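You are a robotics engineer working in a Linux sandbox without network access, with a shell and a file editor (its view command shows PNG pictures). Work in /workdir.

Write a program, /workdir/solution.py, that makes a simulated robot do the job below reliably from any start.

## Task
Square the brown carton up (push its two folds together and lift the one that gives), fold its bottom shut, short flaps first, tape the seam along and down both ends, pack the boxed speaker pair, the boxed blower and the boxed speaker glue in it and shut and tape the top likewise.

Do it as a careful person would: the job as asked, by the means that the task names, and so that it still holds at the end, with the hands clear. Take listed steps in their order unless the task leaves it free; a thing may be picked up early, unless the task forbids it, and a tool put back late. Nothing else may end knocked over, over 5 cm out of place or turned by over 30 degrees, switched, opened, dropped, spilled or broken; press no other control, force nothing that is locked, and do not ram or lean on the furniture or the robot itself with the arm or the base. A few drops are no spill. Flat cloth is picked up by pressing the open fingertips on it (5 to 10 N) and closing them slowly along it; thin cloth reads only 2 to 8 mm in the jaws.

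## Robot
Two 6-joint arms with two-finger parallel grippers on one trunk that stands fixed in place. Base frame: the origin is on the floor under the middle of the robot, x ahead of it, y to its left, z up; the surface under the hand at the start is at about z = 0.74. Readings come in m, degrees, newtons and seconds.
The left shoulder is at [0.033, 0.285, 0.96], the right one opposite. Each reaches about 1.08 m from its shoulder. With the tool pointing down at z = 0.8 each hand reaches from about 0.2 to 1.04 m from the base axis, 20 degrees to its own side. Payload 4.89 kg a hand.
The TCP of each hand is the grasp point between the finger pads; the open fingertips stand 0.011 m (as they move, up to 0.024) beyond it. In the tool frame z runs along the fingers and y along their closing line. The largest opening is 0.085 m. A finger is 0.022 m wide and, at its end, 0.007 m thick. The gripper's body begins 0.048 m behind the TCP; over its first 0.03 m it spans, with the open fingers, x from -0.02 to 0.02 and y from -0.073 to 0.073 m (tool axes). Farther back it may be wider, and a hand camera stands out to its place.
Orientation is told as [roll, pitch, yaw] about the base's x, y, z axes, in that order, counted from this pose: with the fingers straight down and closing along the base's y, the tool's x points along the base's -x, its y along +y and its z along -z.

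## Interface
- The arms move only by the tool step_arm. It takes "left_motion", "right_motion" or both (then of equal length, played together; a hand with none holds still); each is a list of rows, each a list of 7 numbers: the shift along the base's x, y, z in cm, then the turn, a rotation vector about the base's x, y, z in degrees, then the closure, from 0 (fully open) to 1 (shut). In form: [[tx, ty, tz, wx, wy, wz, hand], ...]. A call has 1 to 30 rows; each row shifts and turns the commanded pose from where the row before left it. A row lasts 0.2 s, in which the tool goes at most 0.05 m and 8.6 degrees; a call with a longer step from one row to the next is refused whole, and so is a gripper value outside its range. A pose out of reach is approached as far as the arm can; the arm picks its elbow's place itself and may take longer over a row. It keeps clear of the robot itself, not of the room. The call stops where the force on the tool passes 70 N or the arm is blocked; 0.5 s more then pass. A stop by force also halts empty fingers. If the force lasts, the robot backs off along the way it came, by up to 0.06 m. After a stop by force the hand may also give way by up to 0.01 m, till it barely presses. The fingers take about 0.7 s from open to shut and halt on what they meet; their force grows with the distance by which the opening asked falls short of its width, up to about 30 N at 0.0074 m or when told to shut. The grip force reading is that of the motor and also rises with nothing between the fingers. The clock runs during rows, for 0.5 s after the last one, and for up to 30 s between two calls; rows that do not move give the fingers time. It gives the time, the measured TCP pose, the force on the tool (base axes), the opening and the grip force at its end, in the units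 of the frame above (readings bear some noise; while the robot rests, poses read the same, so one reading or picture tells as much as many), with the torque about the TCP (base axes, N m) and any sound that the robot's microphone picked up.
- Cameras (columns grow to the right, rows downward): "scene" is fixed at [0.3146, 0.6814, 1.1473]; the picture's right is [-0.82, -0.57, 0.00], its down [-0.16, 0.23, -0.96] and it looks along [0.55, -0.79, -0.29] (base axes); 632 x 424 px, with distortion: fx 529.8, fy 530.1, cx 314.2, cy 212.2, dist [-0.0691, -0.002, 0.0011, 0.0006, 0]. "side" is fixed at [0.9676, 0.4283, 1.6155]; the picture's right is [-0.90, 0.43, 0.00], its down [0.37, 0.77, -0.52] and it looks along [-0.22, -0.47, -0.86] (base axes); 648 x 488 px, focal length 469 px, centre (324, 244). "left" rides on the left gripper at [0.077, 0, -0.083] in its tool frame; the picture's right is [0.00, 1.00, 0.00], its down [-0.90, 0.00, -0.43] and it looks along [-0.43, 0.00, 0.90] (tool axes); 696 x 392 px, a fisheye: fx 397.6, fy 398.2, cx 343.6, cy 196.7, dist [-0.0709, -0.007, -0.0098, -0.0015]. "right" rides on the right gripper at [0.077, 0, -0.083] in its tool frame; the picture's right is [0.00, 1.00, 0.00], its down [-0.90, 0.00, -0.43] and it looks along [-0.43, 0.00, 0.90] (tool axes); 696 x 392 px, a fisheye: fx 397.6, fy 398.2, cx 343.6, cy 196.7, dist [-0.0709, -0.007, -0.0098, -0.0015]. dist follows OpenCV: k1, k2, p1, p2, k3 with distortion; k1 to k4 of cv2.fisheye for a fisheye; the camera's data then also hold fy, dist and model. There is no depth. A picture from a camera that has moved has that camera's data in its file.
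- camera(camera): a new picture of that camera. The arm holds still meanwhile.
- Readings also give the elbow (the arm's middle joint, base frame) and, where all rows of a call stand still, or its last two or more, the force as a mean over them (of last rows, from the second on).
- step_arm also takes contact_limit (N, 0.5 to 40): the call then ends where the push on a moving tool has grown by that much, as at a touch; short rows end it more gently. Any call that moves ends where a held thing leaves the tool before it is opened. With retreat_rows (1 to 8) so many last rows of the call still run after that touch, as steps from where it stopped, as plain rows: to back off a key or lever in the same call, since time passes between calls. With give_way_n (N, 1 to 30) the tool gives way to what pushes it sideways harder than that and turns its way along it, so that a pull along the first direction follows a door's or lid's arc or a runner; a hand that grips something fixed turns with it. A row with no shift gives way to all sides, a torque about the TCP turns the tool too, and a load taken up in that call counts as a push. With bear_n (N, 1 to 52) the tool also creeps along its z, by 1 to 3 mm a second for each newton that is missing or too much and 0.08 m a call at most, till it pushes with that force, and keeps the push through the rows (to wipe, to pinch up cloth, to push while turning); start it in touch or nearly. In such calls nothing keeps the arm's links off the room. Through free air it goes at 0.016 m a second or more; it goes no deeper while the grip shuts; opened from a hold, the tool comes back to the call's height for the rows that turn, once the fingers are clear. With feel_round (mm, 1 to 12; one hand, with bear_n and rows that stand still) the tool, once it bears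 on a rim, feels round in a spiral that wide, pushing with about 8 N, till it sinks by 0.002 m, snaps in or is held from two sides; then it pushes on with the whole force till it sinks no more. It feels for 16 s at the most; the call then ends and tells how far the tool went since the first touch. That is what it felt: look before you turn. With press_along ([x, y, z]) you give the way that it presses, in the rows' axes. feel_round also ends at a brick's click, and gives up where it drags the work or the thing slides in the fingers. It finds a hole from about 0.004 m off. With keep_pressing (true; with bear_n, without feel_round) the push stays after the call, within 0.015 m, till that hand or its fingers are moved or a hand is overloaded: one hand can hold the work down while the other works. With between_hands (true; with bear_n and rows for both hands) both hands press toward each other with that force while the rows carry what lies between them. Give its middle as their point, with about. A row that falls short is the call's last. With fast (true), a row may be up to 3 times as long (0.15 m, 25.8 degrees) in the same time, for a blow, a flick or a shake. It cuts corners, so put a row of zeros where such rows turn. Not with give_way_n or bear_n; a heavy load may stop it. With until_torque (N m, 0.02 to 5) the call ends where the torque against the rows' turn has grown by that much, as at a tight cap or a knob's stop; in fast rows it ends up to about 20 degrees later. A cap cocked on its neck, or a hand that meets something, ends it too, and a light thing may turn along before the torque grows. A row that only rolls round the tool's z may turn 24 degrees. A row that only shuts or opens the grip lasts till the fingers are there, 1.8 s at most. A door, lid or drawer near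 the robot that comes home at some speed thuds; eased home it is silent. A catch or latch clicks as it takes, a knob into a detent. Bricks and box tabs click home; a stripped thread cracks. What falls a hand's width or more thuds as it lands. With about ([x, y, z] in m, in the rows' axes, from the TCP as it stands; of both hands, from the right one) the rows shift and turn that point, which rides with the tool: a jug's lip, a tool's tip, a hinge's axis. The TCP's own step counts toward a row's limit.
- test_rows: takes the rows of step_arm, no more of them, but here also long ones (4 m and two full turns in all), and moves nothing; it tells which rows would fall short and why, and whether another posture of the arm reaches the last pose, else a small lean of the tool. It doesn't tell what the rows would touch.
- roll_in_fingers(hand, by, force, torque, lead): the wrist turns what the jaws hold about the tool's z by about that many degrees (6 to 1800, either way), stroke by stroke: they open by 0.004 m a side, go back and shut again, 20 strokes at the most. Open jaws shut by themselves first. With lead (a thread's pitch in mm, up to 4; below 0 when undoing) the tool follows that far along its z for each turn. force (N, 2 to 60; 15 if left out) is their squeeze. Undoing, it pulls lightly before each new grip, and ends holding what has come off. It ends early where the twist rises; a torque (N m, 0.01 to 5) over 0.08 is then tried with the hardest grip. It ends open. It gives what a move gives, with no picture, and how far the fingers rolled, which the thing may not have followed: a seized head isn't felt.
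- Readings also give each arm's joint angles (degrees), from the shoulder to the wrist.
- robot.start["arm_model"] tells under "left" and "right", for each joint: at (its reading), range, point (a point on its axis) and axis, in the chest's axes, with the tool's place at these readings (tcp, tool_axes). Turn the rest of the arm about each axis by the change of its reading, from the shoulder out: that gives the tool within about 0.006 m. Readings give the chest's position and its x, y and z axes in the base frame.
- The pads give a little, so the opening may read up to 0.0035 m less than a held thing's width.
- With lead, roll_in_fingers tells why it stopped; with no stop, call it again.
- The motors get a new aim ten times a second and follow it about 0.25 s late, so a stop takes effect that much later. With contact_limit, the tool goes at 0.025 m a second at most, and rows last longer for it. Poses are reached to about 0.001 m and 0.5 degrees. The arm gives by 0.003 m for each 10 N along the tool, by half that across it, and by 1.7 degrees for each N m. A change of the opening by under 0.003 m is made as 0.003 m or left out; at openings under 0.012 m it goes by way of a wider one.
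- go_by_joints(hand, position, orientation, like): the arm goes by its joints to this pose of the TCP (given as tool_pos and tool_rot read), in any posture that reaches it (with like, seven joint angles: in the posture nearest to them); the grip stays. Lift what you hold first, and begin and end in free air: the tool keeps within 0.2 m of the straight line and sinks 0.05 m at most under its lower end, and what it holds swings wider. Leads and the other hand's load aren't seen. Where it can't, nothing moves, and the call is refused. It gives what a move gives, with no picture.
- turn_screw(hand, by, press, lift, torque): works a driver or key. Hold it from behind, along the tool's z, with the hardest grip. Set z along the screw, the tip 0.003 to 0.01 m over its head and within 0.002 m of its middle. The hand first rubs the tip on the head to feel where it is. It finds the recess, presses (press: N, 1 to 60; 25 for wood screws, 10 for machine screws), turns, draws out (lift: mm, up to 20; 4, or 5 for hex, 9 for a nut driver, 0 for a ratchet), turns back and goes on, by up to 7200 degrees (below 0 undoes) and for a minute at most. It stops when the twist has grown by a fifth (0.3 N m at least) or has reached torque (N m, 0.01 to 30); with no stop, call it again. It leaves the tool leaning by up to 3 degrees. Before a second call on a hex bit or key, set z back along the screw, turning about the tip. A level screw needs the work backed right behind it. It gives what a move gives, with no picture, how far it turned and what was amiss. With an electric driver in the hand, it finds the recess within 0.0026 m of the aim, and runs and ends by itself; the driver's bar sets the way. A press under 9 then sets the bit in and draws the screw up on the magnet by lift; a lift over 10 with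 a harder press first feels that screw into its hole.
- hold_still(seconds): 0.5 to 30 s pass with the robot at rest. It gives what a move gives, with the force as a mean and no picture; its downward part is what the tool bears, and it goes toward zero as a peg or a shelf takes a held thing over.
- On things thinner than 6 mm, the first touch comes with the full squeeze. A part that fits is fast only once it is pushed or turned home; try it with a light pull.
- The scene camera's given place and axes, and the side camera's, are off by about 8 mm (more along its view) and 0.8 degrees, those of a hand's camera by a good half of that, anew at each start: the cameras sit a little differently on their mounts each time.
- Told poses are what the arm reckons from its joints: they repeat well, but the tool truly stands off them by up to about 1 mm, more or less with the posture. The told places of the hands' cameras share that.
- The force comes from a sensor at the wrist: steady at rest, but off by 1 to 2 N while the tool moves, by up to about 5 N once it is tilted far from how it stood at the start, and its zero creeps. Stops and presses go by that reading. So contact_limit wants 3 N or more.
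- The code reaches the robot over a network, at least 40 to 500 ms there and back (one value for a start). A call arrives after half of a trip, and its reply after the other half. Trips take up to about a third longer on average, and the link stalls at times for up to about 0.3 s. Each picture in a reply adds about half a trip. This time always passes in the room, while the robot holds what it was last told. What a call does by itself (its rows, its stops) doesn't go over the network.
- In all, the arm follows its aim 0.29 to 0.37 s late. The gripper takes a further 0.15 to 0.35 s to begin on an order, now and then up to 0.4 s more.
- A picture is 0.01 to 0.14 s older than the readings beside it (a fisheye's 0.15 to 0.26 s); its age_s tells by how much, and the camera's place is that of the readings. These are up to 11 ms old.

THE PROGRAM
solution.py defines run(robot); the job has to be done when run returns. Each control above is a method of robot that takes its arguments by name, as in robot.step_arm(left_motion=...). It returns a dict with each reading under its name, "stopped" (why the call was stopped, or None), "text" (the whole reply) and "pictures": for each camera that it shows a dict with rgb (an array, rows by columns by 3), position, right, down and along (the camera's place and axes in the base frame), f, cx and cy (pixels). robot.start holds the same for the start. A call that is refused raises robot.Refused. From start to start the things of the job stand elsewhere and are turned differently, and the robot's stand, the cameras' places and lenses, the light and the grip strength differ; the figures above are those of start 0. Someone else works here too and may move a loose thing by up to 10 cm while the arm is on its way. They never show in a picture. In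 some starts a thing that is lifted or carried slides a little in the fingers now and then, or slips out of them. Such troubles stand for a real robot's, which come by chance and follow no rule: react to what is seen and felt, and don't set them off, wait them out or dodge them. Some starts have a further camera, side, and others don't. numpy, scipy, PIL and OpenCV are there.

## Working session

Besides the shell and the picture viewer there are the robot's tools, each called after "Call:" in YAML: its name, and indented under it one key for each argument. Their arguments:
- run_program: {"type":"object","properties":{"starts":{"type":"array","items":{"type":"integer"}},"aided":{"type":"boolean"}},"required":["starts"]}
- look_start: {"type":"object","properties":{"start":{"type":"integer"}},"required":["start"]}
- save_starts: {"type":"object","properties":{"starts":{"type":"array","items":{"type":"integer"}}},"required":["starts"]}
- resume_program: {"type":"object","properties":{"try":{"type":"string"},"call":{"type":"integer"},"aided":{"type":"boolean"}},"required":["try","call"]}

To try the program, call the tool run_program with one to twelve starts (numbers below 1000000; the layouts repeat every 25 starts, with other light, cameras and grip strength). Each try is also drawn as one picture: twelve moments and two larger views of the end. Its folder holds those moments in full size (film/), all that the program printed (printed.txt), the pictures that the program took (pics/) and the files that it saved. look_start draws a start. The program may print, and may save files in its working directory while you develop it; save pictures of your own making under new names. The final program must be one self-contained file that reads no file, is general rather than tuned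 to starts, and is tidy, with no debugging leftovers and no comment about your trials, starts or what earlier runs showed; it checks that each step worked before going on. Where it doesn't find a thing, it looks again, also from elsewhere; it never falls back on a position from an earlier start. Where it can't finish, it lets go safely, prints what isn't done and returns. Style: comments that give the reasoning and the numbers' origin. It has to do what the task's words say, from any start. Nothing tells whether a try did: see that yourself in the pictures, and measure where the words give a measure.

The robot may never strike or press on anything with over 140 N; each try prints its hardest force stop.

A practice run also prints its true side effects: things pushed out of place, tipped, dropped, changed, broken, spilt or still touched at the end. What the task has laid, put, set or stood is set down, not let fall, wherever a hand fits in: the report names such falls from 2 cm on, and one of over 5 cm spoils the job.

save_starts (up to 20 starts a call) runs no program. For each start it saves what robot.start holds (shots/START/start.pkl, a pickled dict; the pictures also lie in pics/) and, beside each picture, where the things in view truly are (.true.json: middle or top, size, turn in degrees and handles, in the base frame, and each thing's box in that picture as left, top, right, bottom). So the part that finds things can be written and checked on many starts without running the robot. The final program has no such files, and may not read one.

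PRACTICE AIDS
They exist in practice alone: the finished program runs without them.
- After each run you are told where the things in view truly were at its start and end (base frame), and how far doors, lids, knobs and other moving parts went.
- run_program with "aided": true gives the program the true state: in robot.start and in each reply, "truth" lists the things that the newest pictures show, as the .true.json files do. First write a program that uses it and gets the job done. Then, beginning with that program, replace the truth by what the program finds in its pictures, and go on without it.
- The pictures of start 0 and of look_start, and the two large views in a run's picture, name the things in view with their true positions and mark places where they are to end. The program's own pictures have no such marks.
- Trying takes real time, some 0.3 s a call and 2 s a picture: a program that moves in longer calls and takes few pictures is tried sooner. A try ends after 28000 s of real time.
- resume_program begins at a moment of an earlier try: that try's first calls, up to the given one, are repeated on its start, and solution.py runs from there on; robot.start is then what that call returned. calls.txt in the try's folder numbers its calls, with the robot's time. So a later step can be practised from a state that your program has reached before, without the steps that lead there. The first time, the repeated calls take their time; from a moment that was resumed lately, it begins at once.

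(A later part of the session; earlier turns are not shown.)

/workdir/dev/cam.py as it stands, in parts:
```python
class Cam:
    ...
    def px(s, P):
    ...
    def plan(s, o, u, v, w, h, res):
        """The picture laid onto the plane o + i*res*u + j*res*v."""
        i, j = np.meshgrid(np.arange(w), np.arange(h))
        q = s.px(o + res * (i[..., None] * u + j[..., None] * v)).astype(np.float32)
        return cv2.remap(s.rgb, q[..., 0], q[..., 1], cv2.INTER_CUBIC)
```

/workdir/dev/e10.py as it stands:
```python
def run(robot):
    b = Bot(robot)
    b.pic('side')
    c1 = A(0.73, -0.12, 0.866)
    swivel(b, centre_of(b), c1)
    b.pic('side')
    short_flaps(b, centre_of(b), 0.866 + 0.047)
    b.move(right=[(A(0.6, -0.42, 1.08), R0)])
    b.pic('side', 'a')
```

View /workdir/tmp/a.png

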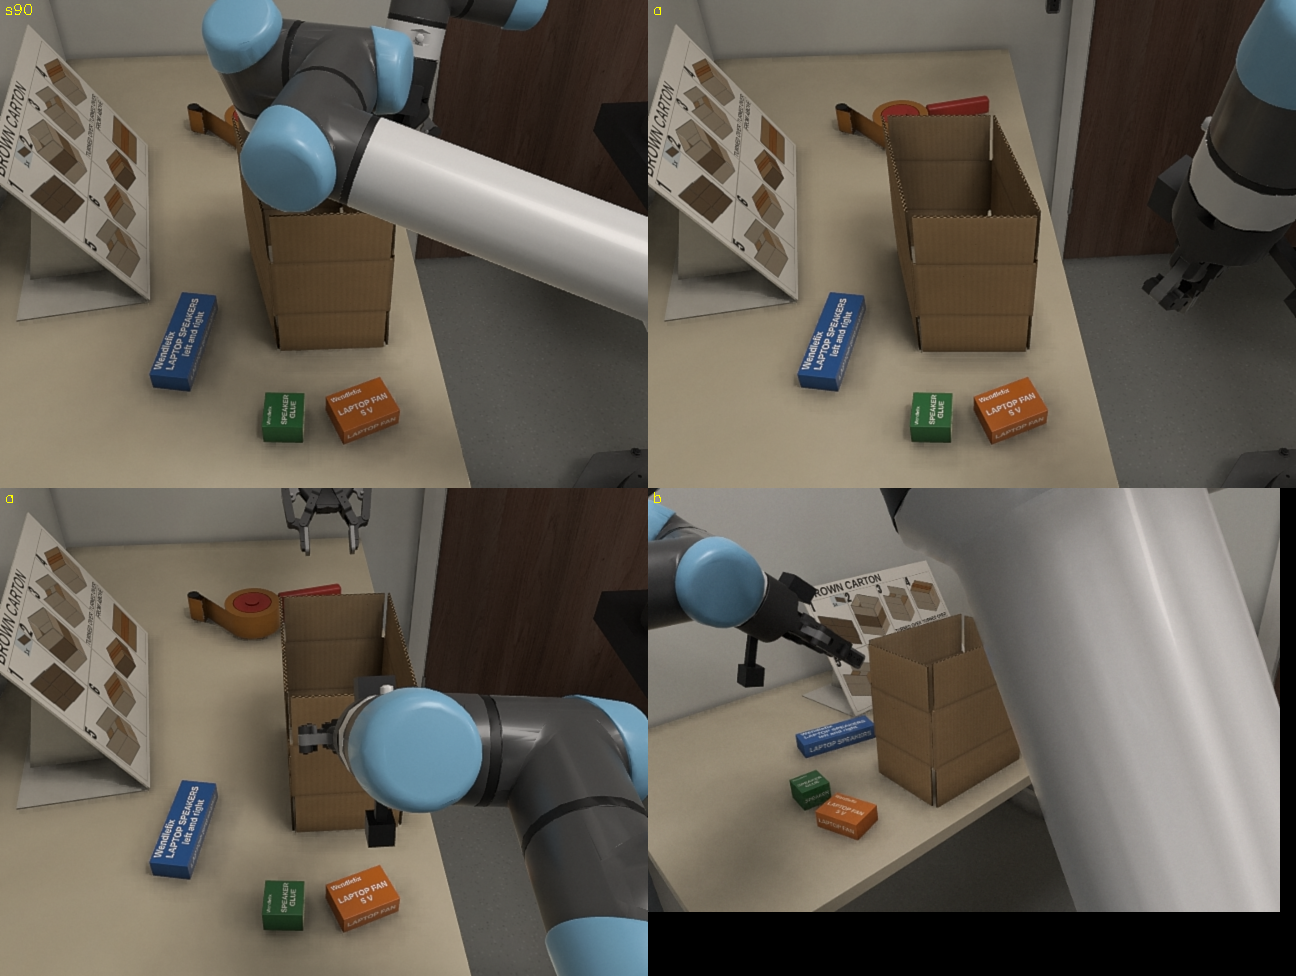

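```bash
cd /workdir; python - <<'EOF'
import pickle, numpy as np
np.set_printoptions(precision=4, suppress=True)
for s in (24,3):
    st=pickle.load(open(f'shots/{s}/start.pkl','rb'))
    print(st['chest position'], st['chest axes'])
    for h in ('left','right'):
        m=st['arm_model'][h]
        print(h, st[h+'_joint angles'], st[h+'_tool_pos'])
        for k in m: print(k, np.array(m[k]).tolist())
print({tuple(pickle.load(open(f'shots/{s}/start.pkl','rb'))['chest position']) for s in range(25)})
EOF
```

```text
[0.0002, 0.0, 0.96] [[1.0, 0.0, 0.0], [0.0, 1.0, 0.0], [0.0, 0.0, 1.0]]
left [10.4, 12.4, 0.0, 100.1, 112.5, 90.0, 10.4] [0.5802, 0.1884, 0.9834]
at [10.4, 12.4, 0.0, 100.08, 112.5, 89.99, 10.42]
range [[-170.0, 170.0], [-95.0, 112.0], [0.0, 0.0], [2.0, 164.0], [-66.0, 273.0], [-170.0, 170.0], [-175.0, 175.0]]
point [[0.06, 0.42, 0.0], [0.0351, 0.2843, 0.0], [0.0351, 0.2843, 0.0], [0.1485, 0.3966, 0.4151], [0.5048, 0.3313, 0.2652], [0.4818, 0.2064, 0.2652], [0.5802, 0.1883, 0.1652]]
axis [[0.0, 0.0, -1.0], [0.1804, 0.9836, 0.0], [0.0, 0.0, 0.0], [0.1804, 0.9836, 0.0], [-0.1804, -0.9836, 0.0], [0.9836, -0.1804, 0.0003], [-0.0003, 0.0002, 1.0]]
slides [False, False, False, False, False, False, False]
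tcp [0.5803, 0.1883, 0.0232]
tool_axes [[-1.0, -0.0005, -0.0003], [-0.0005, 1.0, -0.0002], [0.0003, -0.0002, -1.0]]
right [-13.8, 13.2, 0.0, 96.2, 109.5, 89.9, -13.7] [0.6428, -0.4246, 1.0012]
at [-13.79, 13.23, 0.0, 96.24, 109.5, 89.93, -13.7]
range [[-170.0, 170.0], [-95.0, 112.0], [0.0, 0.0], [2.0, 164.0], [-66.0, 273.0], [-170.0, 170.0], [-175.0, 175.0]]
point [[0.06, -0.42, 0.0], [0.0929, -0.286, 0.0], [0.0929, -0.286, 0.0], [0.1561, -0.4364, 0.4137], [0.5151, -0.5245, 0.2831], [0.5453, -0.4011, 0.2831], [0.6425, -0.4249, 0.1831]]
axis [[0.0, 0.0, 1.0], [0.2383, 0.9712, 0.0], [0.0, 0.0, 0.0], [0.2383, 0.9712, 0.0], [-0.2383, -0.9712, 0.0], [-0.9712, 0.2383, -0.0006], [0.0009, 0.0011, -1.0]]
slides [False, False, False, False, False, False, False]
tcp [0.6427, -0.4247, 0.0411]
tool_axes [[-1.0, 0.0015, -0.0009], [0.0015, 1.0, 0.0011], [0.0009, 0.0011, -1.0]]
[-0.0001, 0.0001, 0.9599] [[1.0, 0.0, 0.0], [0.0, 1.0, 0.0], [0.0, 0.0, 1.0]]
left [18.2, 12.4, 0.0, 98.6, 111.1, 90.0, 18.2] [0.548, 0.1189, 0.9929]
at [18.16, 12.37, 0.0, 98.6, 111.06, 89.97, 18.15]
range [[-170.0, 170.0], [-95.0, 112.0], [0.0, 0.0], [2.0, 164.0], [-66.0, 273.0], [-170.0, 170.0], [-175.0, 175.0]]
point [[0.06, 0.42, 0.0], [0.017, 0.2889, 0.0], [0.017, 0.2889, 0.0], [0.1443, 0.385, 0.4151], [0.4921, 0.2709, 0.2748], [0.4525, 0.1502, 0.2748], [0.5477, 0.1189, 0.175]]
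axis [[0.0, 0.0, -1.0], [0.3117, 0.9502, 0.0], [0.0, 0.0, 0.0], [0.3117, 0.9502, 0.0], [-0.3117, -0.9502, 0.0], [0.9502, -0.3117, 0.0016], [-0.0014, 0.001, 1.0]]
slides [False, False, False, False, False, False, False]
tcp [0.5479, 0.1188, 0.0329]
tool_axes [[-1.0, 0.0002, -0.0014], [0.0002, 1.0, -0.001], [0.0014, -0.001, -1.0]]
right [-12.3, -2.8, 0.0, 117.3, 114.5, 90.0, -12.3] [0.5147, -0.382, 0.9804]
at [-12.31, -2.82, 0.0, 117.26, 114.46, 89.99, -12.28]
range [[-170.0, 170.0], [-95.0, 112.0], [0.0, 0.0], [2.0, 164.0], [-66.0, 273.0], [-170.0, 170.0], [-175.0, 175.0]]
point [[0.06, -0.42, 0.0], [0.0894, -0.2852, 0.0], [0.0894, -0.2852, 0.0], [0.0411, -0.4087, 0.4245], [0.3897, -0.4848, 0.2623], [0.4168, -0.3607, 0.2623], [0.5146, -0.382, 0.1624]]
axis [[0.0, 0.0, 1.0], [0.2132, 0.977, 0.0], [0.0, 0.0, 0.0], [0.2132, 0.977, 0.0], [-0.2132, -0.977, 0.0], [-0.977, 0.2132, -0.0004], [0.0005, 0.0002, -1.0]]
slides [False, False, False, False, False, False, False]
tcp [0.5146, -0.382, 0.0203]
tool_axes [[-1.0, 0.0006, -0.0005], [0.0006, 1.0, 0.0002], [0.0005, 0.0002, -1.0]]
{(-0.0002, -0.0, 0.9599), (-0.0, -0.0001, 0.96), (-0.0, 0.0001, 0.9602), (0.0002, 0.0, 0.96), (-0.0002, -0.0001, 0.9599), (-0.0, -0.0001, 0.9599), (-0.0001, -0.0001, 0.9599), (0.0001, 0.0002, 0.9602), (-0.0001, -0.0002, 0.96), (-0.0001, 0.0, 0.9602), (-0.0, 0.0001, 0.96), (-0.0002, 0.0, 0.9601), (0.0002, 0.0002, 0.9599), (0.0002, -0.0, 0.9598), (-0.0001, 0.0001, 0.96), (0.0, -0.0, 0.9601), (-0.0002, -0.0, 0.96), (-0.0003, -0.0001, 0.9598), (-0.0002, -0.0001, 0.9601), (-0.0001, 0.0, 0.96), (0.0002, 0.0, 0.9602), (0.0001, -0.0001, 0.9599), (-0.0, -0.0001, 0.9601), (-0.0001, 0.0001, 0.9599), (-0.0001, -0.0001, 0.9601)}
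```

```bash
cd /workdir/dev; cat > lib1.py <<'EOF'
import numpy as np, cv2, pickle, json, math
from collections import namedtuple
from scipy.spatial.transform import Rotation as Rot

X, Y, Z = np.eye(3)
R0 = np.diag([-1.0, 1.0, -1.0])
HANDS = ('left', 'right')
SIDE = {'left': 1, 'right': -1}
def A(*v): return np.array(v, float)
def rpy_to_R(r): return Rot.from_euler('xyz', r, degrees=True).as_matrix() @ R0
def R_to_rpy(R): return Rot.from_matrix(R @ R0).as_euler('xyz', degrees=True)
def unit(v):
    v = np.asarray(v, float); return v / np.linalg.norm(v)
def rot(axis, deg): return Rot.from_rotvec(unit(axis) * np.radians(deg)).as_matrix()
def turn_between(R, R1): return Rot.from_matrix(R1 @ R.T).as_rotvec(degrees=True)
def sin(a): return math.sin(math.radians(a))
def cos(a): return math.cos(math.radians(a))
def atan2(y, x): return math.degrees(math.atan2(y, x))
def tool_R(z, y=None, x=None):
    z = unit(z)
    if y is not None:
        y = np.asarray(y, float); y = unit(y - z * (y @ z)); x = np.cross(y, z)
    else:
        x = np.asarray(x, float); x = unit(x - z * (x @ z)); y = np.cross(z, x)
    return np.column_stack([x, y, z])
MIRROR = np.diag([1.0, -1.0, 1.0])
def wrist_angles(hand, p, R):
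    """heading, pitch, swing, spin of the arm, and how far its wrist is from the shoulder"""
    if hand == 'left': p, R = MIRROR @ p, MIRROR @ R @ MIRROR
    z = R[:, 2]; w = p - 0.242 * z - A(0.06, -0.42, 0.96)
    head = atan2(w[1], w[0]) - math.degrees(math.asin(min(1, 0.134 / math.hypot(w[0], w[1]))))
    e, n = A(cos(head), sin(head), 0), A(-sin(head), cos(head), 0)
    a = unit(np.cross(z, n))
    spin = atan2(np.cross(-a, R[:, 0]) @ z, -a @ R[:, 0])
    w1 = w - 0.1 * a
    return A(head, atan2(-a[2], a @ e), math.degrees(math.acos(z @ n)), spin), math.hypot(w1 @ e, w1[2])
def wrist_R(hand, q):
    R = rot(Z, q[0]) @ rot(Y, q[1]) @ rot(X, 90 - q[2]) @ R0 @ rot(Z, q[3])
    return MIRROR @ R @ MIRROR if hand == 'left' else R

Pose = namedtuple('Pose', 'p R w rows', defaults=(None, None, None, 1))
class Bot:
    def __init__(s, robot):
        s.r = robot; s.last = robot.start; s.truth = {}
        s.take(robot.start)
        s.cmd = {h: Pose(s.pos(h), s.R(h), 0.0 if s.last[h + '_grasp_force'] > 10 else min(0.085, s.last[h + '_width'])) for h in HANDS}
    def sync(s, h): s.cmd[h] = Pose(s.pos(h), s.R(h), s.cmd[h].w)
    def P(s, h): return s.cmd[h].p.copy()
    def take(s, rep):
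        if 'left_tool_pos' in rep: s.last = rep
        for th in rep.get('truth') or []: s.truth[th['name']] = th
        return rep
    def pos(s, h): return np.array(s.last[h + '_tool_pos'], float)
    def R(s, h): return rpy_to_R(s.last[h + '_tool_rot'])
    def F(s, h): return np.array(s.last[h + '_wrist_force'], float)
    def T(s, h): return np.array(s.last[h + '_wrist_torque'], float)
    def leg(s, h, a, b, n):
        rv = turn_between(a.R, b.R); ks = np.arange(1, n + 1) / n
        if np.linalg.norm(rv) > 40:
            qa, qb = wrist_angles(h, a.p, a.R)[0], wrist_angles(h, b.p, b.R)[0]
            Rs = [wrist_R(h, qa + (qb - qa) * k) for k in ks]
        else:
            Rs = [Rot.from_rotvec(rv * k, degrees=True).as_matrix() @ a.R for k in ks]
        return [Pose(a.p + (b.p - a.p) * k, R, b.w) for k, R in zip(ks, Rs)]
    def need(s, h, a, b, step, turn):
        ang = np.linalg.norm(turn_between(a.R, b.R))
        if ang > 40:
            Rs = [a.R] + [x.R for x in s.leg(h, a, b, 10)]
            ang = 10.3 * max(np.linalg.norm(turn_between(u, v)) for u, v in zip(Rs, Rs[1:]))
        return max(b.rows, math.ceil(np.linalg.norm(b.p - a.p) / step - 1e-6), math.ceil(ang / turn - 1e-6))
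    def move(s, left=None, right=None, step=0.045, turn=8.0, say=None, **kw):
        paths = {}
        for h, path in (('left', left), ('right', right)):
            if not path: continue
            pts = [s.cmd[h]]
            for wp in path:
                wp = Pose(*wp)
                pts.append(Pose(*[o if v is None else v for o, v in zip(pts[-1][:3], wp[:3])], wp.rows))
            paths[h] = pts
        need = {h: [s.need(h, a, b, step, turn) for a, b in zip(p, p[1:])] for h, p in paths.items()}
        if len(paths) == 2 and len(left) == len(right):
            need = dict.fromkeys(HANDS, list(np.maximum(need['left'], need['right'])))
        todo = {h: [x for a, b, n in zip(p, p[1:], need[h]) for x in s.leg(h, a, b, n)] for h, p in paths.items()}
        n = max(len(t) for t in todo.values())
        for t in todo.values(): t += [t[-1]] * (n - len(t))
        i = 0
        while i < n:
            rows = {}
            for h, t in todo.items():
                pts = [s.cmd[h]] + t[i:i + 30]
                rows[h + '_motion'] = [[float(v) for v in (*(100 * (b.p - a.p)), *turn_between(a.R, b.R), 1 - b.w / 0.085)] for a, b in zip(pts, pts[1:])]
            rep = s.take(s.r.step_arm(**rows, **kw))
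            j = min(n, i + 30)
            for h, t in todo.items():
                s.cmd[h] = t[j - 1]
                if rep['stopped'] or kw.get('bear_n') or kw.get('give_way_n'): s.sync(h)
                elif np.linalg.norm(t[j - 1].p - s.pos(h)) > 0.02 or np.linalg.norm(turn_between(t[j - 1].R, s.R(h))) > 10:
                    print('SHORT', h, t[j - 1].p.round(3), s.pos(h), [np.round(x, 3) for x in wrist_angles(h, *t[j - 1][:2])], heard(rep)); raise RuntimeError('short')
            if rep['stopped']:
                if 'contact_limit' not in kw: print('STOP', rep['stopped'][:150])
                break
            i = j
        if say is not None:
            print(say, 't=%.1f' % rep['clock'], 'stopped:', (rep['stopped'] or '')[:70], ' | '.join('%s p=%s r=%s F=%s w=%.4f g=%.0f' % (h, rep[h + '_tool_pos'], rep[h + '_tool_rot'], rep[h + '_wrist_force'], rep[h + '_width'], rep[h + '_grasp_force']) for h in todo))
        return rep
    def both(s, poses, **kw): return s.move(left=[P['left'] for P in poses], right=[P['right'] for P in poses], **kw)
    def hold(s, t): return s.take(s.r.hold_still(seconds=t))
    def pic(s, cam, name=None):
        rep = s.take(s.r.camera(camera=cam))
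        p = rep['pictures'][cam]
        if name:
            cv2.imwrite(name + '.png', p['rgb'][:, :, ::-1]); pickle.dump(p, open(name + '.pkl', 'wb'))
        return p
def heard(rep): return [l for l in rep['text'].split('\n') if not l.startswith(('left', 'right', 'chest', 'clock'))]

CAM_T = A(0.077, 0, -0.083)
CAM_AX = np.array([[0, 1, 0], [-0.9028, 0, -0.4301], [-0.4301, 0, 0.9028]]).T   # right, down, along in tool axes
def look_pose(eye, target, right):
    al = unit(np.asarray(target) - eye); r = np.asarray(right, float); r = unit(r - al * (r @ al))
    R = np.column_stack([r, np.cross(al, r), al]) @ CAM_AX.T
    R = Rot.from_matrix(R).as_matrix()
    return np.asarray(eye) - R @ CAM_T, R
def tip_len(w): return 0.0245 - 0.0135 * (w / 0.085) ** 2.2
TIP = A(0, 0, 0.0245)
def show(b, tag):
    T = b.truth; c = T['brown carton']
    def n(k): return '%4.0f' % T['brown carton ' + k]['now'] if 'brown carton ' + k in T else '   ?'
    print('%-7s c=%s y%.0f t%.0f w%s b%s%s%s%s t%s%s%s%s FL%s FR%s' % (tag, c['centre'], c['yaw'], c['tilt'], n('left wall'),
          *[n(s + ' ' + e + ' flap') for e in ('bottom', 'top') for s in ('left', 'right', 'front', 'back')], b.F('left').round(0), b.F('right').round(0)))
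def centre_of(b):
    T = b.truth
    return (A(*T['brown carton left wall']['centre']) + A(*T['brown carton right wall']['centre'])) / 2
EOF
python - <<'EOF'
exec(open('/workdir/dev/lib1.py').read())
st=pickle.load(open('/workdir/shots/3/start.pkl','rb'))
for h in HANDS:
    p=A(*st[h+'_tool_pos']); R=rpy_to_R(st[h+'_tool_rot'])
    print(wrist_angles(h,p,R), st[h+'_joint angles'])
    R=rpy_to_R([20,-30,70]); q,d=wrist_angles(h,p,R); print(np.abs(wrist_R(h,q)-R).max(), q)
EOF
cat > ops.py <<'EOF'
def tip_over(b, c0, c1, half, top, lam=50, p0=50):
    w = 0.06
    def pose(c, pitch, gap):
        out = {}
        for h, s in SIDE.items():
            R = rot(Y, -pitch) @ rot(X, -s * lam) @ rot(Z, -90 * s) @ R0
            out[h] = (c + s * (half + gap) * Y - R @ A(-0.011, 0, tip_len(w)), R, w)
        return out
    b.both([pose(c0 + 0.15 * Z, p0, 0.04), pose(c0, p0, 0.02)])
    b.both([pose(c0, p0, 0.0)], step=0.005); show(b, 'touch')
    gap = 0
    for i in range(5):
        f = (b.F('left')[1] - b.F('right')[1]) / 2
        if f > 7: break
        gap -= max(0.0007, (9 - f) / 6000)
        b.both([pose(c0, p0, gap)], step=0.005)
    show(b, 'squeeze'); print(gap)
    up = A(c0[0], c0[1], top); dn = A(c1[0], c1[1], top)
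    b.both([pose(up, p0, gap)], step=0.02); show(b, 'up')
    b.both([pose(up + (dn - up) * k, p0 - 90 * k, gap) for k in np.linspace(0, 1, 16)[1:]]); show(b, 'turned')
    b.both([pose(c1 + 0.01 * Z, p0 - 90, gap)], step=0.015)
    b.both([pose(c1, p0 - 90, gap)], step=0.004); show(b, 'down')
    b.both([pose(c1, p0 - 90, 0.01)], step=0.005)
    b.both([pose(c1, p0 - 90, 0.04), pose(c1 + 0.15 * Z, 0, 0.08)]); show(b, 'free')
def swivel(b, c0, c1):
    R = rot(Z, 90) @ R0; top = 0.74 + 0.253
    p = A(c0[0] - 0.0765, c0[1], top - 0.002)
    b.move(left=[(b.P('left') + 0.06 * Z,), (p + 0.08 * Z, R, 0.04), (p, R)], right=[(A(0.6, -0.42, 1.05), R0)])
    b.move(left=[(None, None, 0.0, 5)]); show(b, 'pinch')
    wps = []
    for k in np.linspace(0, 1, 15)[1:]:
        Q = rot(Z, -90 * k); c = c0 + (c1 - c0) * k
        wps.append((c + Q @ (p - c0), Q @ R))
    b.move(left=wps); show(b, 'swivel')
    b.move(left=[(None, None, 0.04, 4), (b.P('left') + 0.08 * Z,)]); show(b, 'free')
def short_flaps(b, c, rim):
    def pose(a, gap=0.0, r=0.06):
        out = {}; t = np.radians(a)
        for h, s in SIDE.items():
            R = rot(X, -s * 22) @ rot(Y, s * 12) @ rot(Z, -90 * s) @ R0
            d = A(-s * np.sin(t), 0, np.cos(t)); n = A(s * np.cos(t), 0, np.sin(t))
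            tip = A(c[0] + s * 0.11, c[1], rim) + r * d + n * (0.003 + gap + 0.008 * np.cos(t) + 0.004 * np.sin(t))
            out[h] = (tip - R @ TIP, R, 0.0)
        return out
    P = pose(0, 0.02)
    b.both([{h: (v[0] + 0.07 * Z, v[1], 0.0) for h, v in P.items()}, P])
    for a in (0, 20, 40, 60, 75, 90):
        b.both([pose(a - 10 if a else 0), pose(a)], step=0.008); show(b, 'S%d' % a)
    b.pic('side', 's90')
    b.both([pose(a) for a in (80, 70, 60, 50, 40, 30)], step=0.01)
    b.both([pose(20, 0.03, 0.12)]); show(b, 'rel')
    for h, s in SIDE.items():
        o = 'right' if s > 0 else 'left'
        b.move(**{o: [(A(0.6, -0.12 - s * 0.3, 1.08), R0)]})
        def one(a, r=0.06):
            t = np.radians(a); d = A(-s * np.sin(t), 0, np.cos(t)); n = A(s * np.cos(t), 0, np.sin(t))
            return A(c[0] + s * 0.11, c[1], rim) + r * d + n * (0.003 + 0.011 * abs(np.cos(t))) - R0 @ TIP, R0
        b.move(**{h: [(one(50)[0] + 0.08 * Z, R0), (one(50)[0] + 0.01 * Z, R0)]})
        b.move(**{h: [one(a) for a in (50, 60, 70, 80, 90)]}, step=0.01); show(b, 'O90')
        for a in (110, 125, 135, 145):
            b.move(**{h: [one(a - 7), one(a)]}, step=0.01); show(b, 'O%d' % a)
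        b.move(**{h: [one(a) for a in (135, 120, 105, 90, 75)] + [(one(75)[0] + 0.1 * Z,)]}, step=0.02); show(b, 'rel')
EOF
cat lib1.py cam.py ops.py e10.py > ../solution.py
```

```text
(array([18.13291643, -0.12615593, 89.93608851, 18.13289952]), 0.5331450598233582) [18.2, 12.4, 0.0, 98.6, 111.1, 90.0, 18.2]
3.3306690738754696e-16 [ 28.32736324  26.54040694 114.54187875 109.61039093]
(array([-12.30096571,  -0.        ,  90.        , -12.30096571]), 0.4264514135220999) [-12.3, -2.8, 0.0, 117.3, 114.5, 90.0, -12.3]
1.1102230246251565e-16 [ -26.58370872   25.81310007   64.68885909 -107.88483421]
```

Call:
resume_program:
  try: "019_start24"
  call: 85
  aided: true

```text
start 24: the program crashed; ended at 196 s after 7 calls; force stops 0; side effects: none; picture: runs/021_start24/film.png
truly, at the start (base frame, m): brown carton middle [0.704, -0.16, 0.742], turned -90.0 degrees; boxed speaker pair middle [0.946, -0.048, 0.755], turned -102.0 degrees; brown carton inside top [0.659, -0.16, 0.818], turned -90.0 degrees; boxed blower middle [0.713, 0.082, 0.755], turned -160.0 degrees; boxed speaker glue middle [0.812, 0.091, 0.758], turned -96.0 degrees; brown carton right bottom flap middle [0.619, -0.345, 0.744], turned to -0.0 degrees (shut 90.0, open 0.0); brown carton back bottom flap middle [0.615, -0.31, 0.751], turned to 0.0 degrees (shut 90.0, open 0.0); brown carton back wall middle [0.704, -0.31, 0.751], turned to 178.0 degrees (shut 90.0, open 0.0); brown carton back top flap middle [0.793, -0.31, 0.751], turned to 0.0 degrees (shut 90.0, open 0.0); red tape gun middle [0.818, -0.589, 0.769], turned 13.0 degrees; brown carton front bottom flap middle [0.615, -0.16, 0.742], turned to 0.0 degrees (shut 90.0, open 0.0); brown carton left bottom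 flap middle [0.619, -0.125, 0.748], turned to 0.0 degrees (shut 90.0, open 0.0); brown carton left wall middle [0.704, -0.125, 0.748], turned to 2.0 degrees (shut 90.0, open 0.0); brown carton front top flap middle [0.793, -0.16, 0.742], turned to 0.0 degrees (shut 90.0, open 0.0); brown carton left top flap middle [0.789, -0.125, 0.748], turned to 0.0 degrees (shut 90.0, open 0.0)
truly, at the end (base frame, m): brown carton middle [0.731, -0.043, 0.866], turned -180.0 degrees; boxed speaker pair middle [0.946, -0.048, 0.755], turned -102.0 degrees; boxed blower middle [0.713, 0.085, 0.755], turned -161.0 degrees; boxed speaker glue middle [0.812, 0.091, 0.758], turned -96.0 degrees; brown carton front bottom flap middle [0.731, -0.043, 0.955], turned to 0.1 degrees (shut 90.0, open 0.0); brown carton left bottom flap middle [0.839, -0.12, 0.951], turned to 0.0 degrees (shut 90.0, open 0.0); brown carton back bottom flap middle [0.723, -0.197, 0.955], turned to 0.0 degrees (shut 90.0, open 0.0); brown carton right bottom flap middle [0.615, -0.12, 0.951], turned to -0.0 degrees (shut 90.0, open 0.0); brown carton left wall middle [0.839, -0.12, 0.866], turned to 86.9 degrees (shut 90.0, open 0.0); brown carton back wall middle [0.723, -0.197, 0.866], turned to 93.1 degrees (shut 90.0, open 0.0); brown carton right wall middle [0.615, -0.12, 0.866], turned to 86.9 degrees (shut 90.0, open 0.0); brown carton front top flap middle [0.731, -0.043, 0.778], turned to -0.0 degrees (shut 90.0, open 0.0); brown carton left top flap middle [0.839, -0.12, 0.782], turned to 0.0 degrees (shut 90.0, open 0.0); brown carton back top flap middle [0.723, -0.196, 0.778], turned to 0.6 degrees (shut 90.0, open 0.0); brown carton right top flap middle [0.615, -0.12, 0.782], turned to -0.0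 degrees (shut 90.0, open 0.0)
truly, parts that move: brown carton right bottom flap turns from 90 (shut) to 0 (open) degrees: -0 at the start, -0 to -0 on the way, -0 at the end; brown carton back bottom flap turns from 90 (shut) to 0 (open) degrees: 0 at the start, 0 to 0 on the way, 0 at the end; brown carton back wall turns from 90 (shut) to 0 (open) degrees: 178 at the start, 90.8 to 178 on the way, 93.1 at the end; brown carton back top flap turns from 90 (shut) to 0 (open) degrees: 0 at the start, 0 to 0.6 on the way, 0.6 at the end; brown carton front bottom flap turns from 90 (shut) to 0 (open) degrees: 0 at the start, 0 to 0.3 on the way, 0.1 at the end; brown carton left bottom flap turns from 90 (shut) to 0 (open) degrees: 0 at the start, 0 to 0 on the way, 0 at the end; brown carton left wall turns from 90 (shut) to 0 (open) degrees: 2 at the start, 2 to 89.2 on the way, 86.9 at the end; brown carton front top flap turns from 90 (shut) to 0 (open) degrees: 0 at the start, 0 to 0 on the way, -0 at the end
pinch   c=[0.644, -0.149, 0.866] y-90 t90 w  89 b   0  -0   0   0 t   0  -0   0   1 FL[-0. -0.  0.] FR[-0. -1. -0.]
swivel  c=[0.731, -0.043, 0.867] y-180 t90 w  87 b   0  -0   0   0 t   0  -0  -0   1 FL[-0.  0.  0.] FR[ 0. -1. -0.]
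free    c=[0.731, -0.043, 0.866] y-180 t90 w  87 b   0  -0   0   0 t   0  -0  -0   1 FL[-1.  0. -0.] FR[ 0. -1. -0.]
SHORT left [ 0.873 -0.111  0.995] [ 0.7626 -0.0578  1.069 ] [array([ 19.188,   4.786,  65.519, -74.192]), np.float64(0.9)] []
Traceback (most recent call last):
  File "solution.py", line 230, in run
    short_flaps(b, centre_of(b), 0.866 + 0.047)
    ~~~~~~~~~~~^^^^^^^^^^^^^^^^^^^^^^^^^^^^^^^^
  File "solution.py", line 207, in short_flaps
    b.both([{h: (v[0] + 0.07 * Z, v[1], 0.0) for h, v in P.items()}, P])
    ~~~~~~^^^^^^^^^^^^^^^^^^^^^^^^^^^^^^^^^^^^^^^^^^^^^^^^^^^^^^^^^^^^^^
  File "solution.py", line 106, in both
    def both(s, poses, **kw): return s.move(left=[P['left'] for P in poses], right=[P['right'] for P in poses], **kw)
                                     ~~~~~~^^^^^^^^^^^^^^^^^^^^^^^^^^^^^^^^^^^^^^^^^^^^^^^^^^^^^^^^^^^^^^^^^^^^^^^^^^
  File "solution.py", line 98, in move
    print('SHORT', h, t[j - 1].p.round(3), s.pos(h), [np.round(x, 3) for x in wrist_angles(h, *t[j - 1][:2])], heard(rep)); raise RuntimeError('short')
                                                                                                                            ^^^^^^^^^^^^^^^^^^^^^^^^^^^
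RuntimeError: short
```

```bash
cd /workdir; cat > tmp/t1.py <<'EOF'
exec(open('/workdir/dev/lib1.py').read()); exec(open('/workdir/dev/cam.py').read())
ims=[]
for s in range(25):
    st=pickle.load(open(f'shots/{s}/start.pkl','rb'))
    acc=np.zeros((170,300,3),np.uint8)
    for cn in ('scene','side','left','right'):
        c=Cam(st['pictures'][cn]); o=A(1.3,0.7,0.74)
        i,j=np.meshgrid(np.arange(300),np.arange(170)); P=o+0.005*(i[...,None]*-Y+j[...,None]*-X)
        q=c.px(P); H,W=c.rgb.shape[:2]
        ok=(q[...,0]>0)&(q[...,0]<W)&(q[...,1]>0)&(q[...,1]<(H if cn in('scene','side') else 250))&(((P-c.o)@c.M)[...,2]>0.05)
        im=c.plan(o,-Y,-X,300,170,0.005)
        if cn in ('scene',): acc[ok]=im[ok]
        elif cn=='side': acc[ok]=im[ok]
        else: acc[ok]=im[ok]
    acc=acc[:,:,::-1].copy()
    for x in (0.6,0.7,0.8): cv2.line(acc,(130,int((1.3-x)/0.005)),(150,int((1.3-x)/0.005)),(255,255,0),1)
    cv2.putText(acc,str(s),(2,12),0,0.5,(0,255,255),1); ims.append(acc)
cv2.imwrite('tmp/a.png',np.vstack([np.hstack(ims[i:i+5]) for i in range(0,25,5)]))
ROLLER=A(0.1415,-0.0505,0); grip=(A(-0.0568,-0.0175,-0.0065), rpy_to_R([0,-34,0]))
for head in (0,-20,-40):
  for cy in (-0.12,0):
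    for cx in (0.72,0.8):
        out=[]
        for phi,dx,z in ((-60,0.125,0.87),(-40,0.125,0.87),(-20,0.125,0.93),(0,0.11,0.93),(0,-0.11,0.93),(60,-0.125,0.87),(90,-0.125,0.87)):
            Q=rot(Z,head); G=Q@rot(Y,-phi)@np.column_stack([-Z,X,-Y]); pt=A(cx,cy,z)+Q@X*dx
            q,d=wrist_angles('right',pt+G@(grip[0]-ROLLER),G@grip[1]); out.append('%.2f(%d,%d,%d)'%(d,*q[1:]))
        print(head,cy,cx,*out)
EOF
python tmp/t1.py
```

```text
0 -0.12 0.72 1.05(61,35,88) 0.97(41,35,87) 0.89(22,34,87) 0.76(2,34,86) 0.57(4,34,85) 0.19(-54,28,83) 0.24(-89,25,90)
0 -0.12 0.8 1.13(60,35,88) 1.05(41,34,88) 0.97(22,34,87) 0.84(2,34,86) 0.64(3,34,85) 0.28(-55,29,85) 0.31(-89,28,90)
0 0 0.72 1.06(55,29,94) 0.98(33,30,97) 0.90(11,32,99) 0.78(-9,34,101) 0.59(-12,34,105) 0.28(-68,50,101) 0.31(-90,55,90)
0 0 0.8 1.14(56,30,94) 1.06(34,31,97) 0.97(12,32,99) 0.85(-8,34,100) 0.65(-11,34,103) 0.35(-67,46,99) 0.37(-90,50,90)
-20 -0.12 0.72 0.93(49,25,102) 0.86(23,27,108) 0.79(0,31,112) 0.68(-20,36,115) 0.51(-28,39,124) 0.28(-73,76,111) 0.33(-90,88,90)
-20 -0.12 0.8 1.01(48,24,103) 0.93(22,27,110) 0.86(0,31,114) 0.76(-21,36,116) 0.58(-27,39,124) 0.34(-72,71,109) 0.38(-90,81,90)
-20 0 0.72 0.92(37,20,115) 0.85(9,25,124) 0.79(-12,32,128) 0.70(-31,40,128) 0.55(-39,46,139) 0.38(-73,91,116) 0.43(-90,103,90)
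-20 0 0.8 1.00(36,20,115) 0.93(9,25,124) 0.87(-12,32,128) 0.78(-30,40,128) 0.61(-38,45,138) 0.43(-73,85,114) 0.47(-90,95,90)
-40 -0.12 0.72 0.78(23,17,129) 0.72(-2,25,138) 0.68(-22,34,140) 0.61(-39,46,139) 0.49(-47,56,153) 0.42(-72,113,122) 0.49(-90,125,90)
-40 -0.12 0.8 0.85(19,17,134) 0.80(-5,25,141) 0.76(-24,35,142) 0.68(-39,46,140) 0.56(-47,55,152) 0.46(-72,107,120) 0.52(-90,118,90)
-40 0 0.72 0.76(-1,16,155) 0.72(-19,27,157) 0.69(-33,39,154) 0.63(-45,53,149) 0.55(-52,65,162) 0.53(-70,121,125) 0.60(-90,132,90)
-40 0 0.8 0.84(-4,16,158) 0.80(-20,27,158) 0.77(-33,39,154) 0.70(-45,53,149) 0.61(-51,63,160) 0.57(-71,115,123) 0.63(-90,126,90)
```

View /workdir/tmp/a.png

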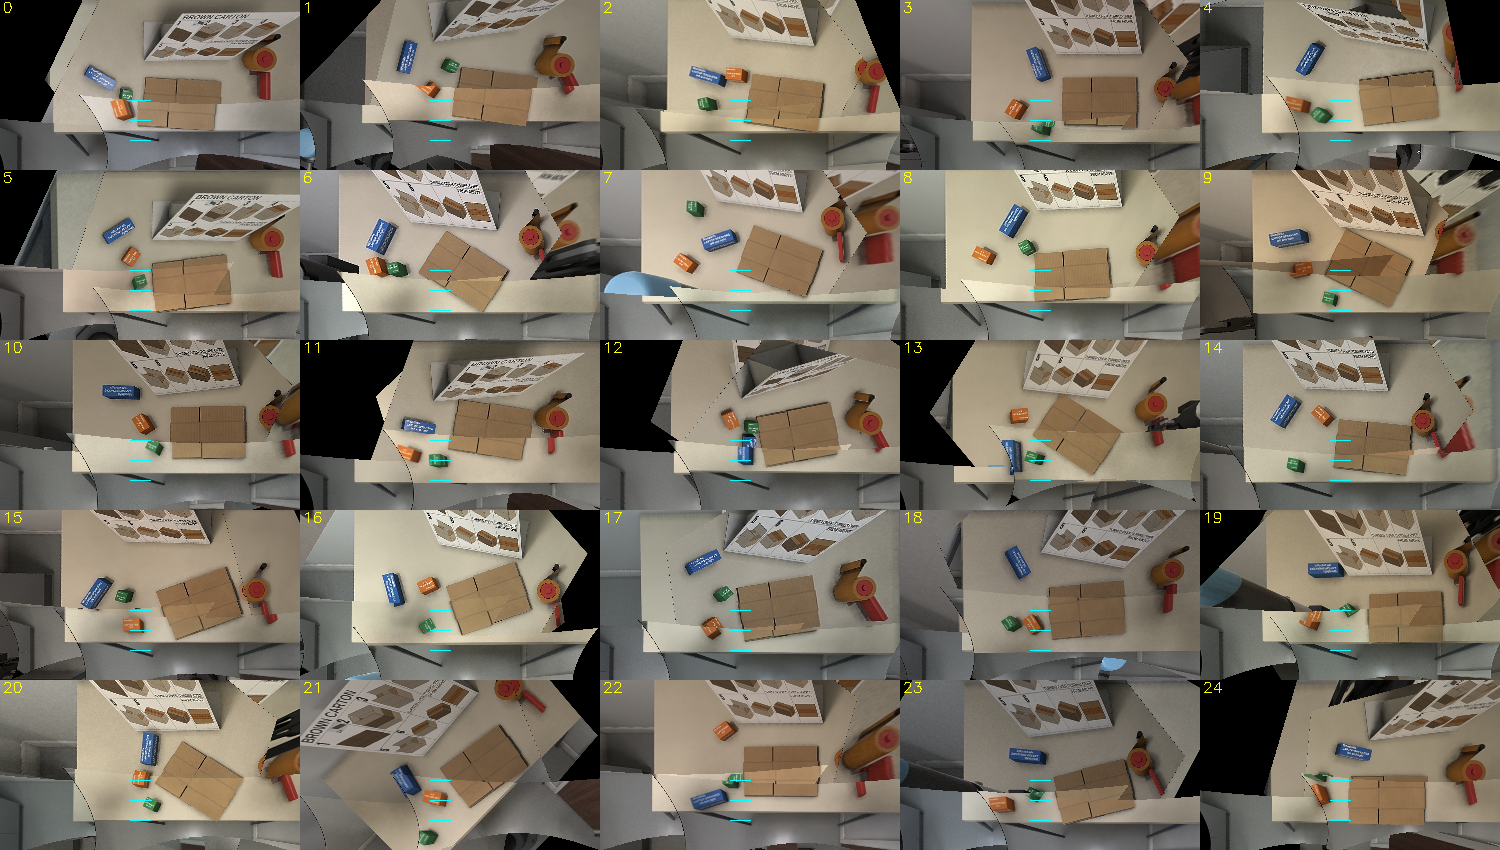

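```bash
cd /workdir/dev; python - <<'EOF'
s=open('ops.py').read()
s=s[:s.index('def swivel')]
s+='''def swivel(b, c0, c1, by):
    R = rot(Z, -90) @ R0; top = 0.74 + 0.253
    p = A(c0[0] - 0.0765, c0[1], top - 0.002)
    b.move(left=[(b.P('left') + 0.06 * Z,), (p + 0.08 * Z, R, 0.04), (p, R)], right=[(A(0.6, -0.42, 1.05), R0)])
    b.move(left=[(None, None, 0.0, 5)]); show(b, 'pinch')
    wps = []
    for k in np.linspace(0, 1, 15)[1:]:
        Q = rot(Z, by * k); c = c0 + (c1 - c0) * k
        wps.append((c + Q @ (p - c0), Q @ R))
    b.move(left=wps); show(b, 'swivel')
    b.move(left=[(None, None, 0.04, 4), (b.P('left') + 0.08 * Z,)]); show(b, 'free')
PARK = {'left': (A(0.6, 0.25, 1.08), R0), 'right': (A(0.6, -0.42, 1.08), R0)}
def short_flaps(b, c, Q):
    def pose(a, gap=0.0, r=0.06):
        out = {}; t = np.radians(a)
        for h, s in SIDE.items():
            e = -s
            R = Q @ rot(X, -s * 22) @ rot(Y, e * 10) @ rot(Z, -90 * s) @ R0
            d = A(-e * np.sin(t), 0, np.cos(t)); n = A(e * np.cos(t), 0, np.sin(t))
            tip = c + Q @ (e * 0.11 * X + r * d + n * (0.003 + gap + 0.008 * np.cos(t) + 0.004 * np.sin(t)))
            out[h] = (tip - R @ TIP, R, 0.0)
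        return out
    P = pose(0, 0.02)
    b.both([{h: (v[0] + 0.05 * Z, v[1], 0.0) for h, v in P.items()}, P])
    for a in (0, 20, 40, 60, 75, 90):
        b.both([pose(a - 10 if a else 0), pose(a)], step=0.008); show(b, 'S%d' % a)
    b.pic('side', 's90')
    b.both([pose(a) for a in (80, 70, 60, 50, 40, 30)], step=0.01)
    b.both([pose(20, 0.0, 0.12)]); show(b, 'rel')
    for h, s in SIDE.items():
        o = 'right' if s > 0 else 'left'; e = -s; R = Q @ R0
        b.move(**{o: [PARK[o]]})
        def one(a, r=0.06):
            t = np.radians(a); d = A(-e * np.sin(t), 0, np.cos(t)); n = A(e * np.cos(t), 0, np.sin(t))
            return c + Q @ (e * 0.11 * X + r * d + n * (0.003 + 0.011 * abs(np.cos(t)))) - R @ TIP, R
        b.move(**{h: [(one(50)[0] + 0.07 * Z, R), (one(50)[0] + 0.01 * Z, R)]})
        b.move(**{h: [one(a) for a in (50, 60, 70, 80, 90)]}, step=0.01); show(b, 'O90')
        for a in (110, 125, 135, 145):
            b.move(**{h: [one(a - 7), one(a)]}, step=0.01); show(b, 'O%d' % a)
        b.move(**{h: [one(a) for a in (135, 120, 105, 90, 75)] + [(one(75)[0] + 0.1 * Z,)]}, step=0.02); show(b, 'rel')
'''
open('ops.py','w').write(s)
EOF
cat > e10.py <<'EOF'
def run(robot):
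    b = Bot(robot)
    b.pic('side')
    c1 = A(0.73, -0.14, 0.866)
    swivel(b, centre_of(b), c1, 45)
    b.pic('side')
    short_flaps(b, centre_of(b) + 0.047 * Z, rot(Z, -45))
    b.move(right=[PARK['right']])
    b.pic('side', 'a')
EOF
cat lib1.py cam.py ops.py e10.py > ../solution.py
```

```text
(no output)
```

Call:
resume_program:
  try: "019_start24"
  call: 85
  aided: true

```text
start 24: the program crashed; ended at 191 s after 5 calls; force stops 0; side effects: none; picture: runs/022_start24/film.png
truly, at the start (base frame, m): brown carton middle [0.704, -0.16, 0.742], turned -90.0 degrees; boxed speaker pair middle [0.946, -0.048, 0.755], turned -102.0 degrees; brown carton inside top [0.659, -0.16, 0.818], turned -90.0 degrees; boxed blower middle [0.713, 0.082, 0.755], turned -160.0 degrees; boxed speaker glue middle [0.812, 0.091, 0.758], turned -96.0 degrees; brown carton right bottom flap middle [0.619, -0.345, 0.744], turned to -0.0 degrees (shut 90.0, open 0.0); brown carton back bottom flap middle [0.615, -0.31, 0.751], turned to 0.0 degrees (shut 90.0, open 0.0); brown carton back wall middle [0.704, -0.31, 0.751], turned to 178.0 degrees (shut 90.0, open 0.0); brown carton back top flap middle [0.793, -0.31, 0.751], turned to 0.0 degrees (shut 90.0, open 0.0); red tape gun middle [0.818, -0.589, 0.769], turned 13.0 degrees; brown carton front bottom flap middle [0.615, -0.16, 0.742], turned to 0.0 degrees (shut 90.0, open 0.0); brown carton left bottom flap middle [0.619, -0.125, 0.748], turned to 0.0 degrees (shut 90.0, open 0.0); brown carton left wall middle [0.704, -0.125, 0.748], turned to 2.0 degrees (shut 90.0, open 0.0); brown carton front top flap middle [0.793, -0.16, 0.742], turned to 0.0 degrees (shut 90.0, open 0.0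); brown carton left top flap middle [0.789, -0.125, 0.748], turned to 0.0 degrees (shut 90.0, open 0.0)
truly, at the end (base frame, m): brown carton middle [0.675, -0.193, 0.866], turned -45.0 degrees; boxed speaker pair middle [0.946, -0.048, 0.755], turned -102.0 degrees; brown carton inside top [0.729, -0.139, 0.911], turned -45.0 degrees; boxed blower middle [0.713, 0.085, 0.755], turned -161.0 degrees; boxed speaker glue middle [0.812, 0.091, 0.758], turned -96.0 degrees; brown carton front bottom flap middle [0.675, -0.193, 0.955], turned to -0.1 degrees (shut 90.0, open 0.0); brown carton left bottom flap middle [0.658, -0.068, 0.951], turned to 0.0 degrees (shut 90.0, open 0.0); brown carton right bottom flap middle [0.815, -0.228, 0.951], turned to -0.0 degrees (shut 90.0, open 0.0); brown carton back bottom flap middle [0.799, -0.103, 0.955], turned to 0.0 degrees (shut 90.0, open 0.0); brown carton left wall middle [0.658, -0.068, 0.866], turned to 81.1 degrees (shut 90.0, open 0.0); brown carton right wall middle [0.815, -0.228, 0.866], turned to 81.1 degrees (shut 90.0, open 0.0); brown carton back wall middle [0.799, -0.103, 0.866], turned to 98.9 degrees (shut 90.0, open 0.0); brown carton front top flap middle [0.675, -0.193, 0.778], turned to -0.0 degrees (shut 90.0, open 0.0); brown carton left top flap middle [0.658, -0.068, 0.782], turned to 0.0 degrees (shut 90.0, open 0.0); brown carton right top flap middle [0.815, -0.228, 0.782], turned to -0.0 degrees (shut 90.0, open 0.0); brown carton back top flap middle [0.799, -0.103, 0.778], turned to 0.6 degrees (shut 90.0, open 0.0)
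truly, parts that move: brown carton right bottom flap turns from 90 (shut) to 0 (open) degrees: -0 at the start, -0 to -0 on the way, -0 at the end; brown carton back bottom flap turns from 90 (shut) to 0 (open) degrees: 0 at the start, 0 to 0 on the way, 0 at the end; brown carton back wall turns from 90 (shut) to 0 (open) degrees: 178 at the start, 90.8 to 178 on the way, 98.9 at the end; brown carton back top flap turns from 90 (shut) to 0 (open) degrees: 0 at the start, 0 to 0.6 on the way, 0.6 at the end; brown carton front bottom flap turns from 90 (shut) to 0 (open) degrees: 0 at the start, -0.1 to 0.1 on the way, -0.1 at the end; brown carton left bottom flap turns from 90 (shut) to 0 (open) degrees: 0 at the start, 0 to 0 on the way, 0 at the end; brown carton left wall turns from 90 (shut) to 0 (open) degrees: 2 at the start, 2 to 89.2 on the way, 81.1 at the end; brown carton front top flap turns from 90 (shut) to 0 (open) degrees: 0 at the start, 0 to 0 on the way, -0 at the end
pinch   c=[0.643, -0.149, 0.866] y-90 t90 w  89 b   0  -0  -0   0 t   0  -0   0   0 FL[-0. -0.  0.] FR[-0. -1.  0.]
swivel  c=[0.675, -0.193, 0.867] y-45 t90 w  81 b   0  -0  -0   0 t   0  -0  -0   1 FL[-0.  0.  0.] FR[-0. -0.  0.]
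SHORT left [ 0.676 -0.194  1.071] [ 0.6747 -0.1927  1.0301] [array([36.053, -0.   , 90.   , -8.947]), np.float64(0.837)] []
Traceback (most recent call last):
  File "solution.py", line 230, in run
    swivel(b, centre_of(b), c1, 45)
    ~~~~~~^^^^^^^^^^^^^^^^^^^^^^^^^
  File "solution.py", line 196, in swivel
    b.move(left=[(None, None, 0.04, 4), (b.P('left') + 0.08 * Z,)]); show(b, 'free')
    ~~~~~~^^^^^^^^^^^^^^^^^^^^^^^^^^^^^^^^^^^^^^^^^^^^^^^^^^^^^^^^^
  File "solution.py", line 98, in move
    print('SHORT', h, t[j - 1].p.round(3), s.pos(h), [np.round(x, 3) for x in wrist_angles(h, *t[j - 1][:2])], heard(rep)); raise RuntimeError('short')
                                                                                                                            ^^^^^^^^^^^^^^^^^^^^^^^^^^^
RuntimeError: short
```

```bash
cd /workdir/dev; python - <<'EOF'
s=open('ops.py').read()
s=s[s.index('PARK ='):]
s='''def carry(b, c0, yaw0, c1, yaw1, p0, p1, top, lam=40, half=0.113):
    """yaw: of the squeeze line from the y axis"""
    w = 0.06
    def pose(c, yaw, pitch, gap):
        out = {}; Q = rot(Z, yaw)
        for h, s in SIDE.items():
            R = Q @ rot(Y, -pitch) @ rot(X, -s * lam) @ rot(Z, -90 * s) @ R0
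            out[h] = (c + s * (half + gap) * Q @ Y - R @ A(-0.011, 0, tip_len(w)), R, w)
        return out
    b.both([pose(c0 + 0.08 * Z, yaw0, p0, 0.05), pose(c0, yaw0, p0, 0.02)])
    b.both([pose(c0, yaw0, p0, 0.0)], step=0.005); show(b, 'touch')
    gap = 0
    for i in range(5):
        f = (b.F('left') - b.F('right')) @ rot(Z, yaw0) @ Y / 2
        if f > 7: break
        gap -= max(0.0007, (9 - f) / 6000)
        b.both([pose(c0, yaw0, p0, gap)], step=0.005)
    show(b, 'squeeze'); print(gap)
    up = A(c0[0], c0[1], top); dn = A(c1[0], c1[1], top)
    b.both([pose(up, yaw0, p0, gap)], step=0.02); show(b, 'up')
    b.both([pose(up + (dn - up) * k, yaw0 + (yaw1 - yaw0) * k, p0 + (p1 - p0) * k, gap) for k in np.linspace(0, 1, 16)[1:]]); show(b, 'turned')
    b.both([pose(c1 + 0.01 * Z, yaw1, p1, gap)], step=0.015)
    b.both([pose(c1, yaw1, p1, gap)], step=0.004); show(b, 'down')
    b.both([pose(c1, yaw1, p1, 0.01)], step=0.005)
    b.both([pose(c1, yaw1, p1, 0.04), pose(c1 + 0.1 * Z, yaw1, 40, 0.06)]); show(b, 'free')
'''+s
open('ops.py','w').write(s)
EOF
cat > e10.py <<'EOF'
def run(robot):
    b = Bot(robot)
    b.pic('side')
    c1 = A(0.73, -0.14, 0.866)
    carry(b, centre_of(b), 0, c1, 45, 45, 45, 0.88)
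    b.pic('side')
    short_flaps(b, centre_of(b) + 0.047 * Z, rot(Z, -45))
    b.move(right=[PARK['right']])
    b.pic('side', 'a')
EOF
cat lib1.py cam.py ops.py e10.py > ../solution.py
```

```text
(no output)
```

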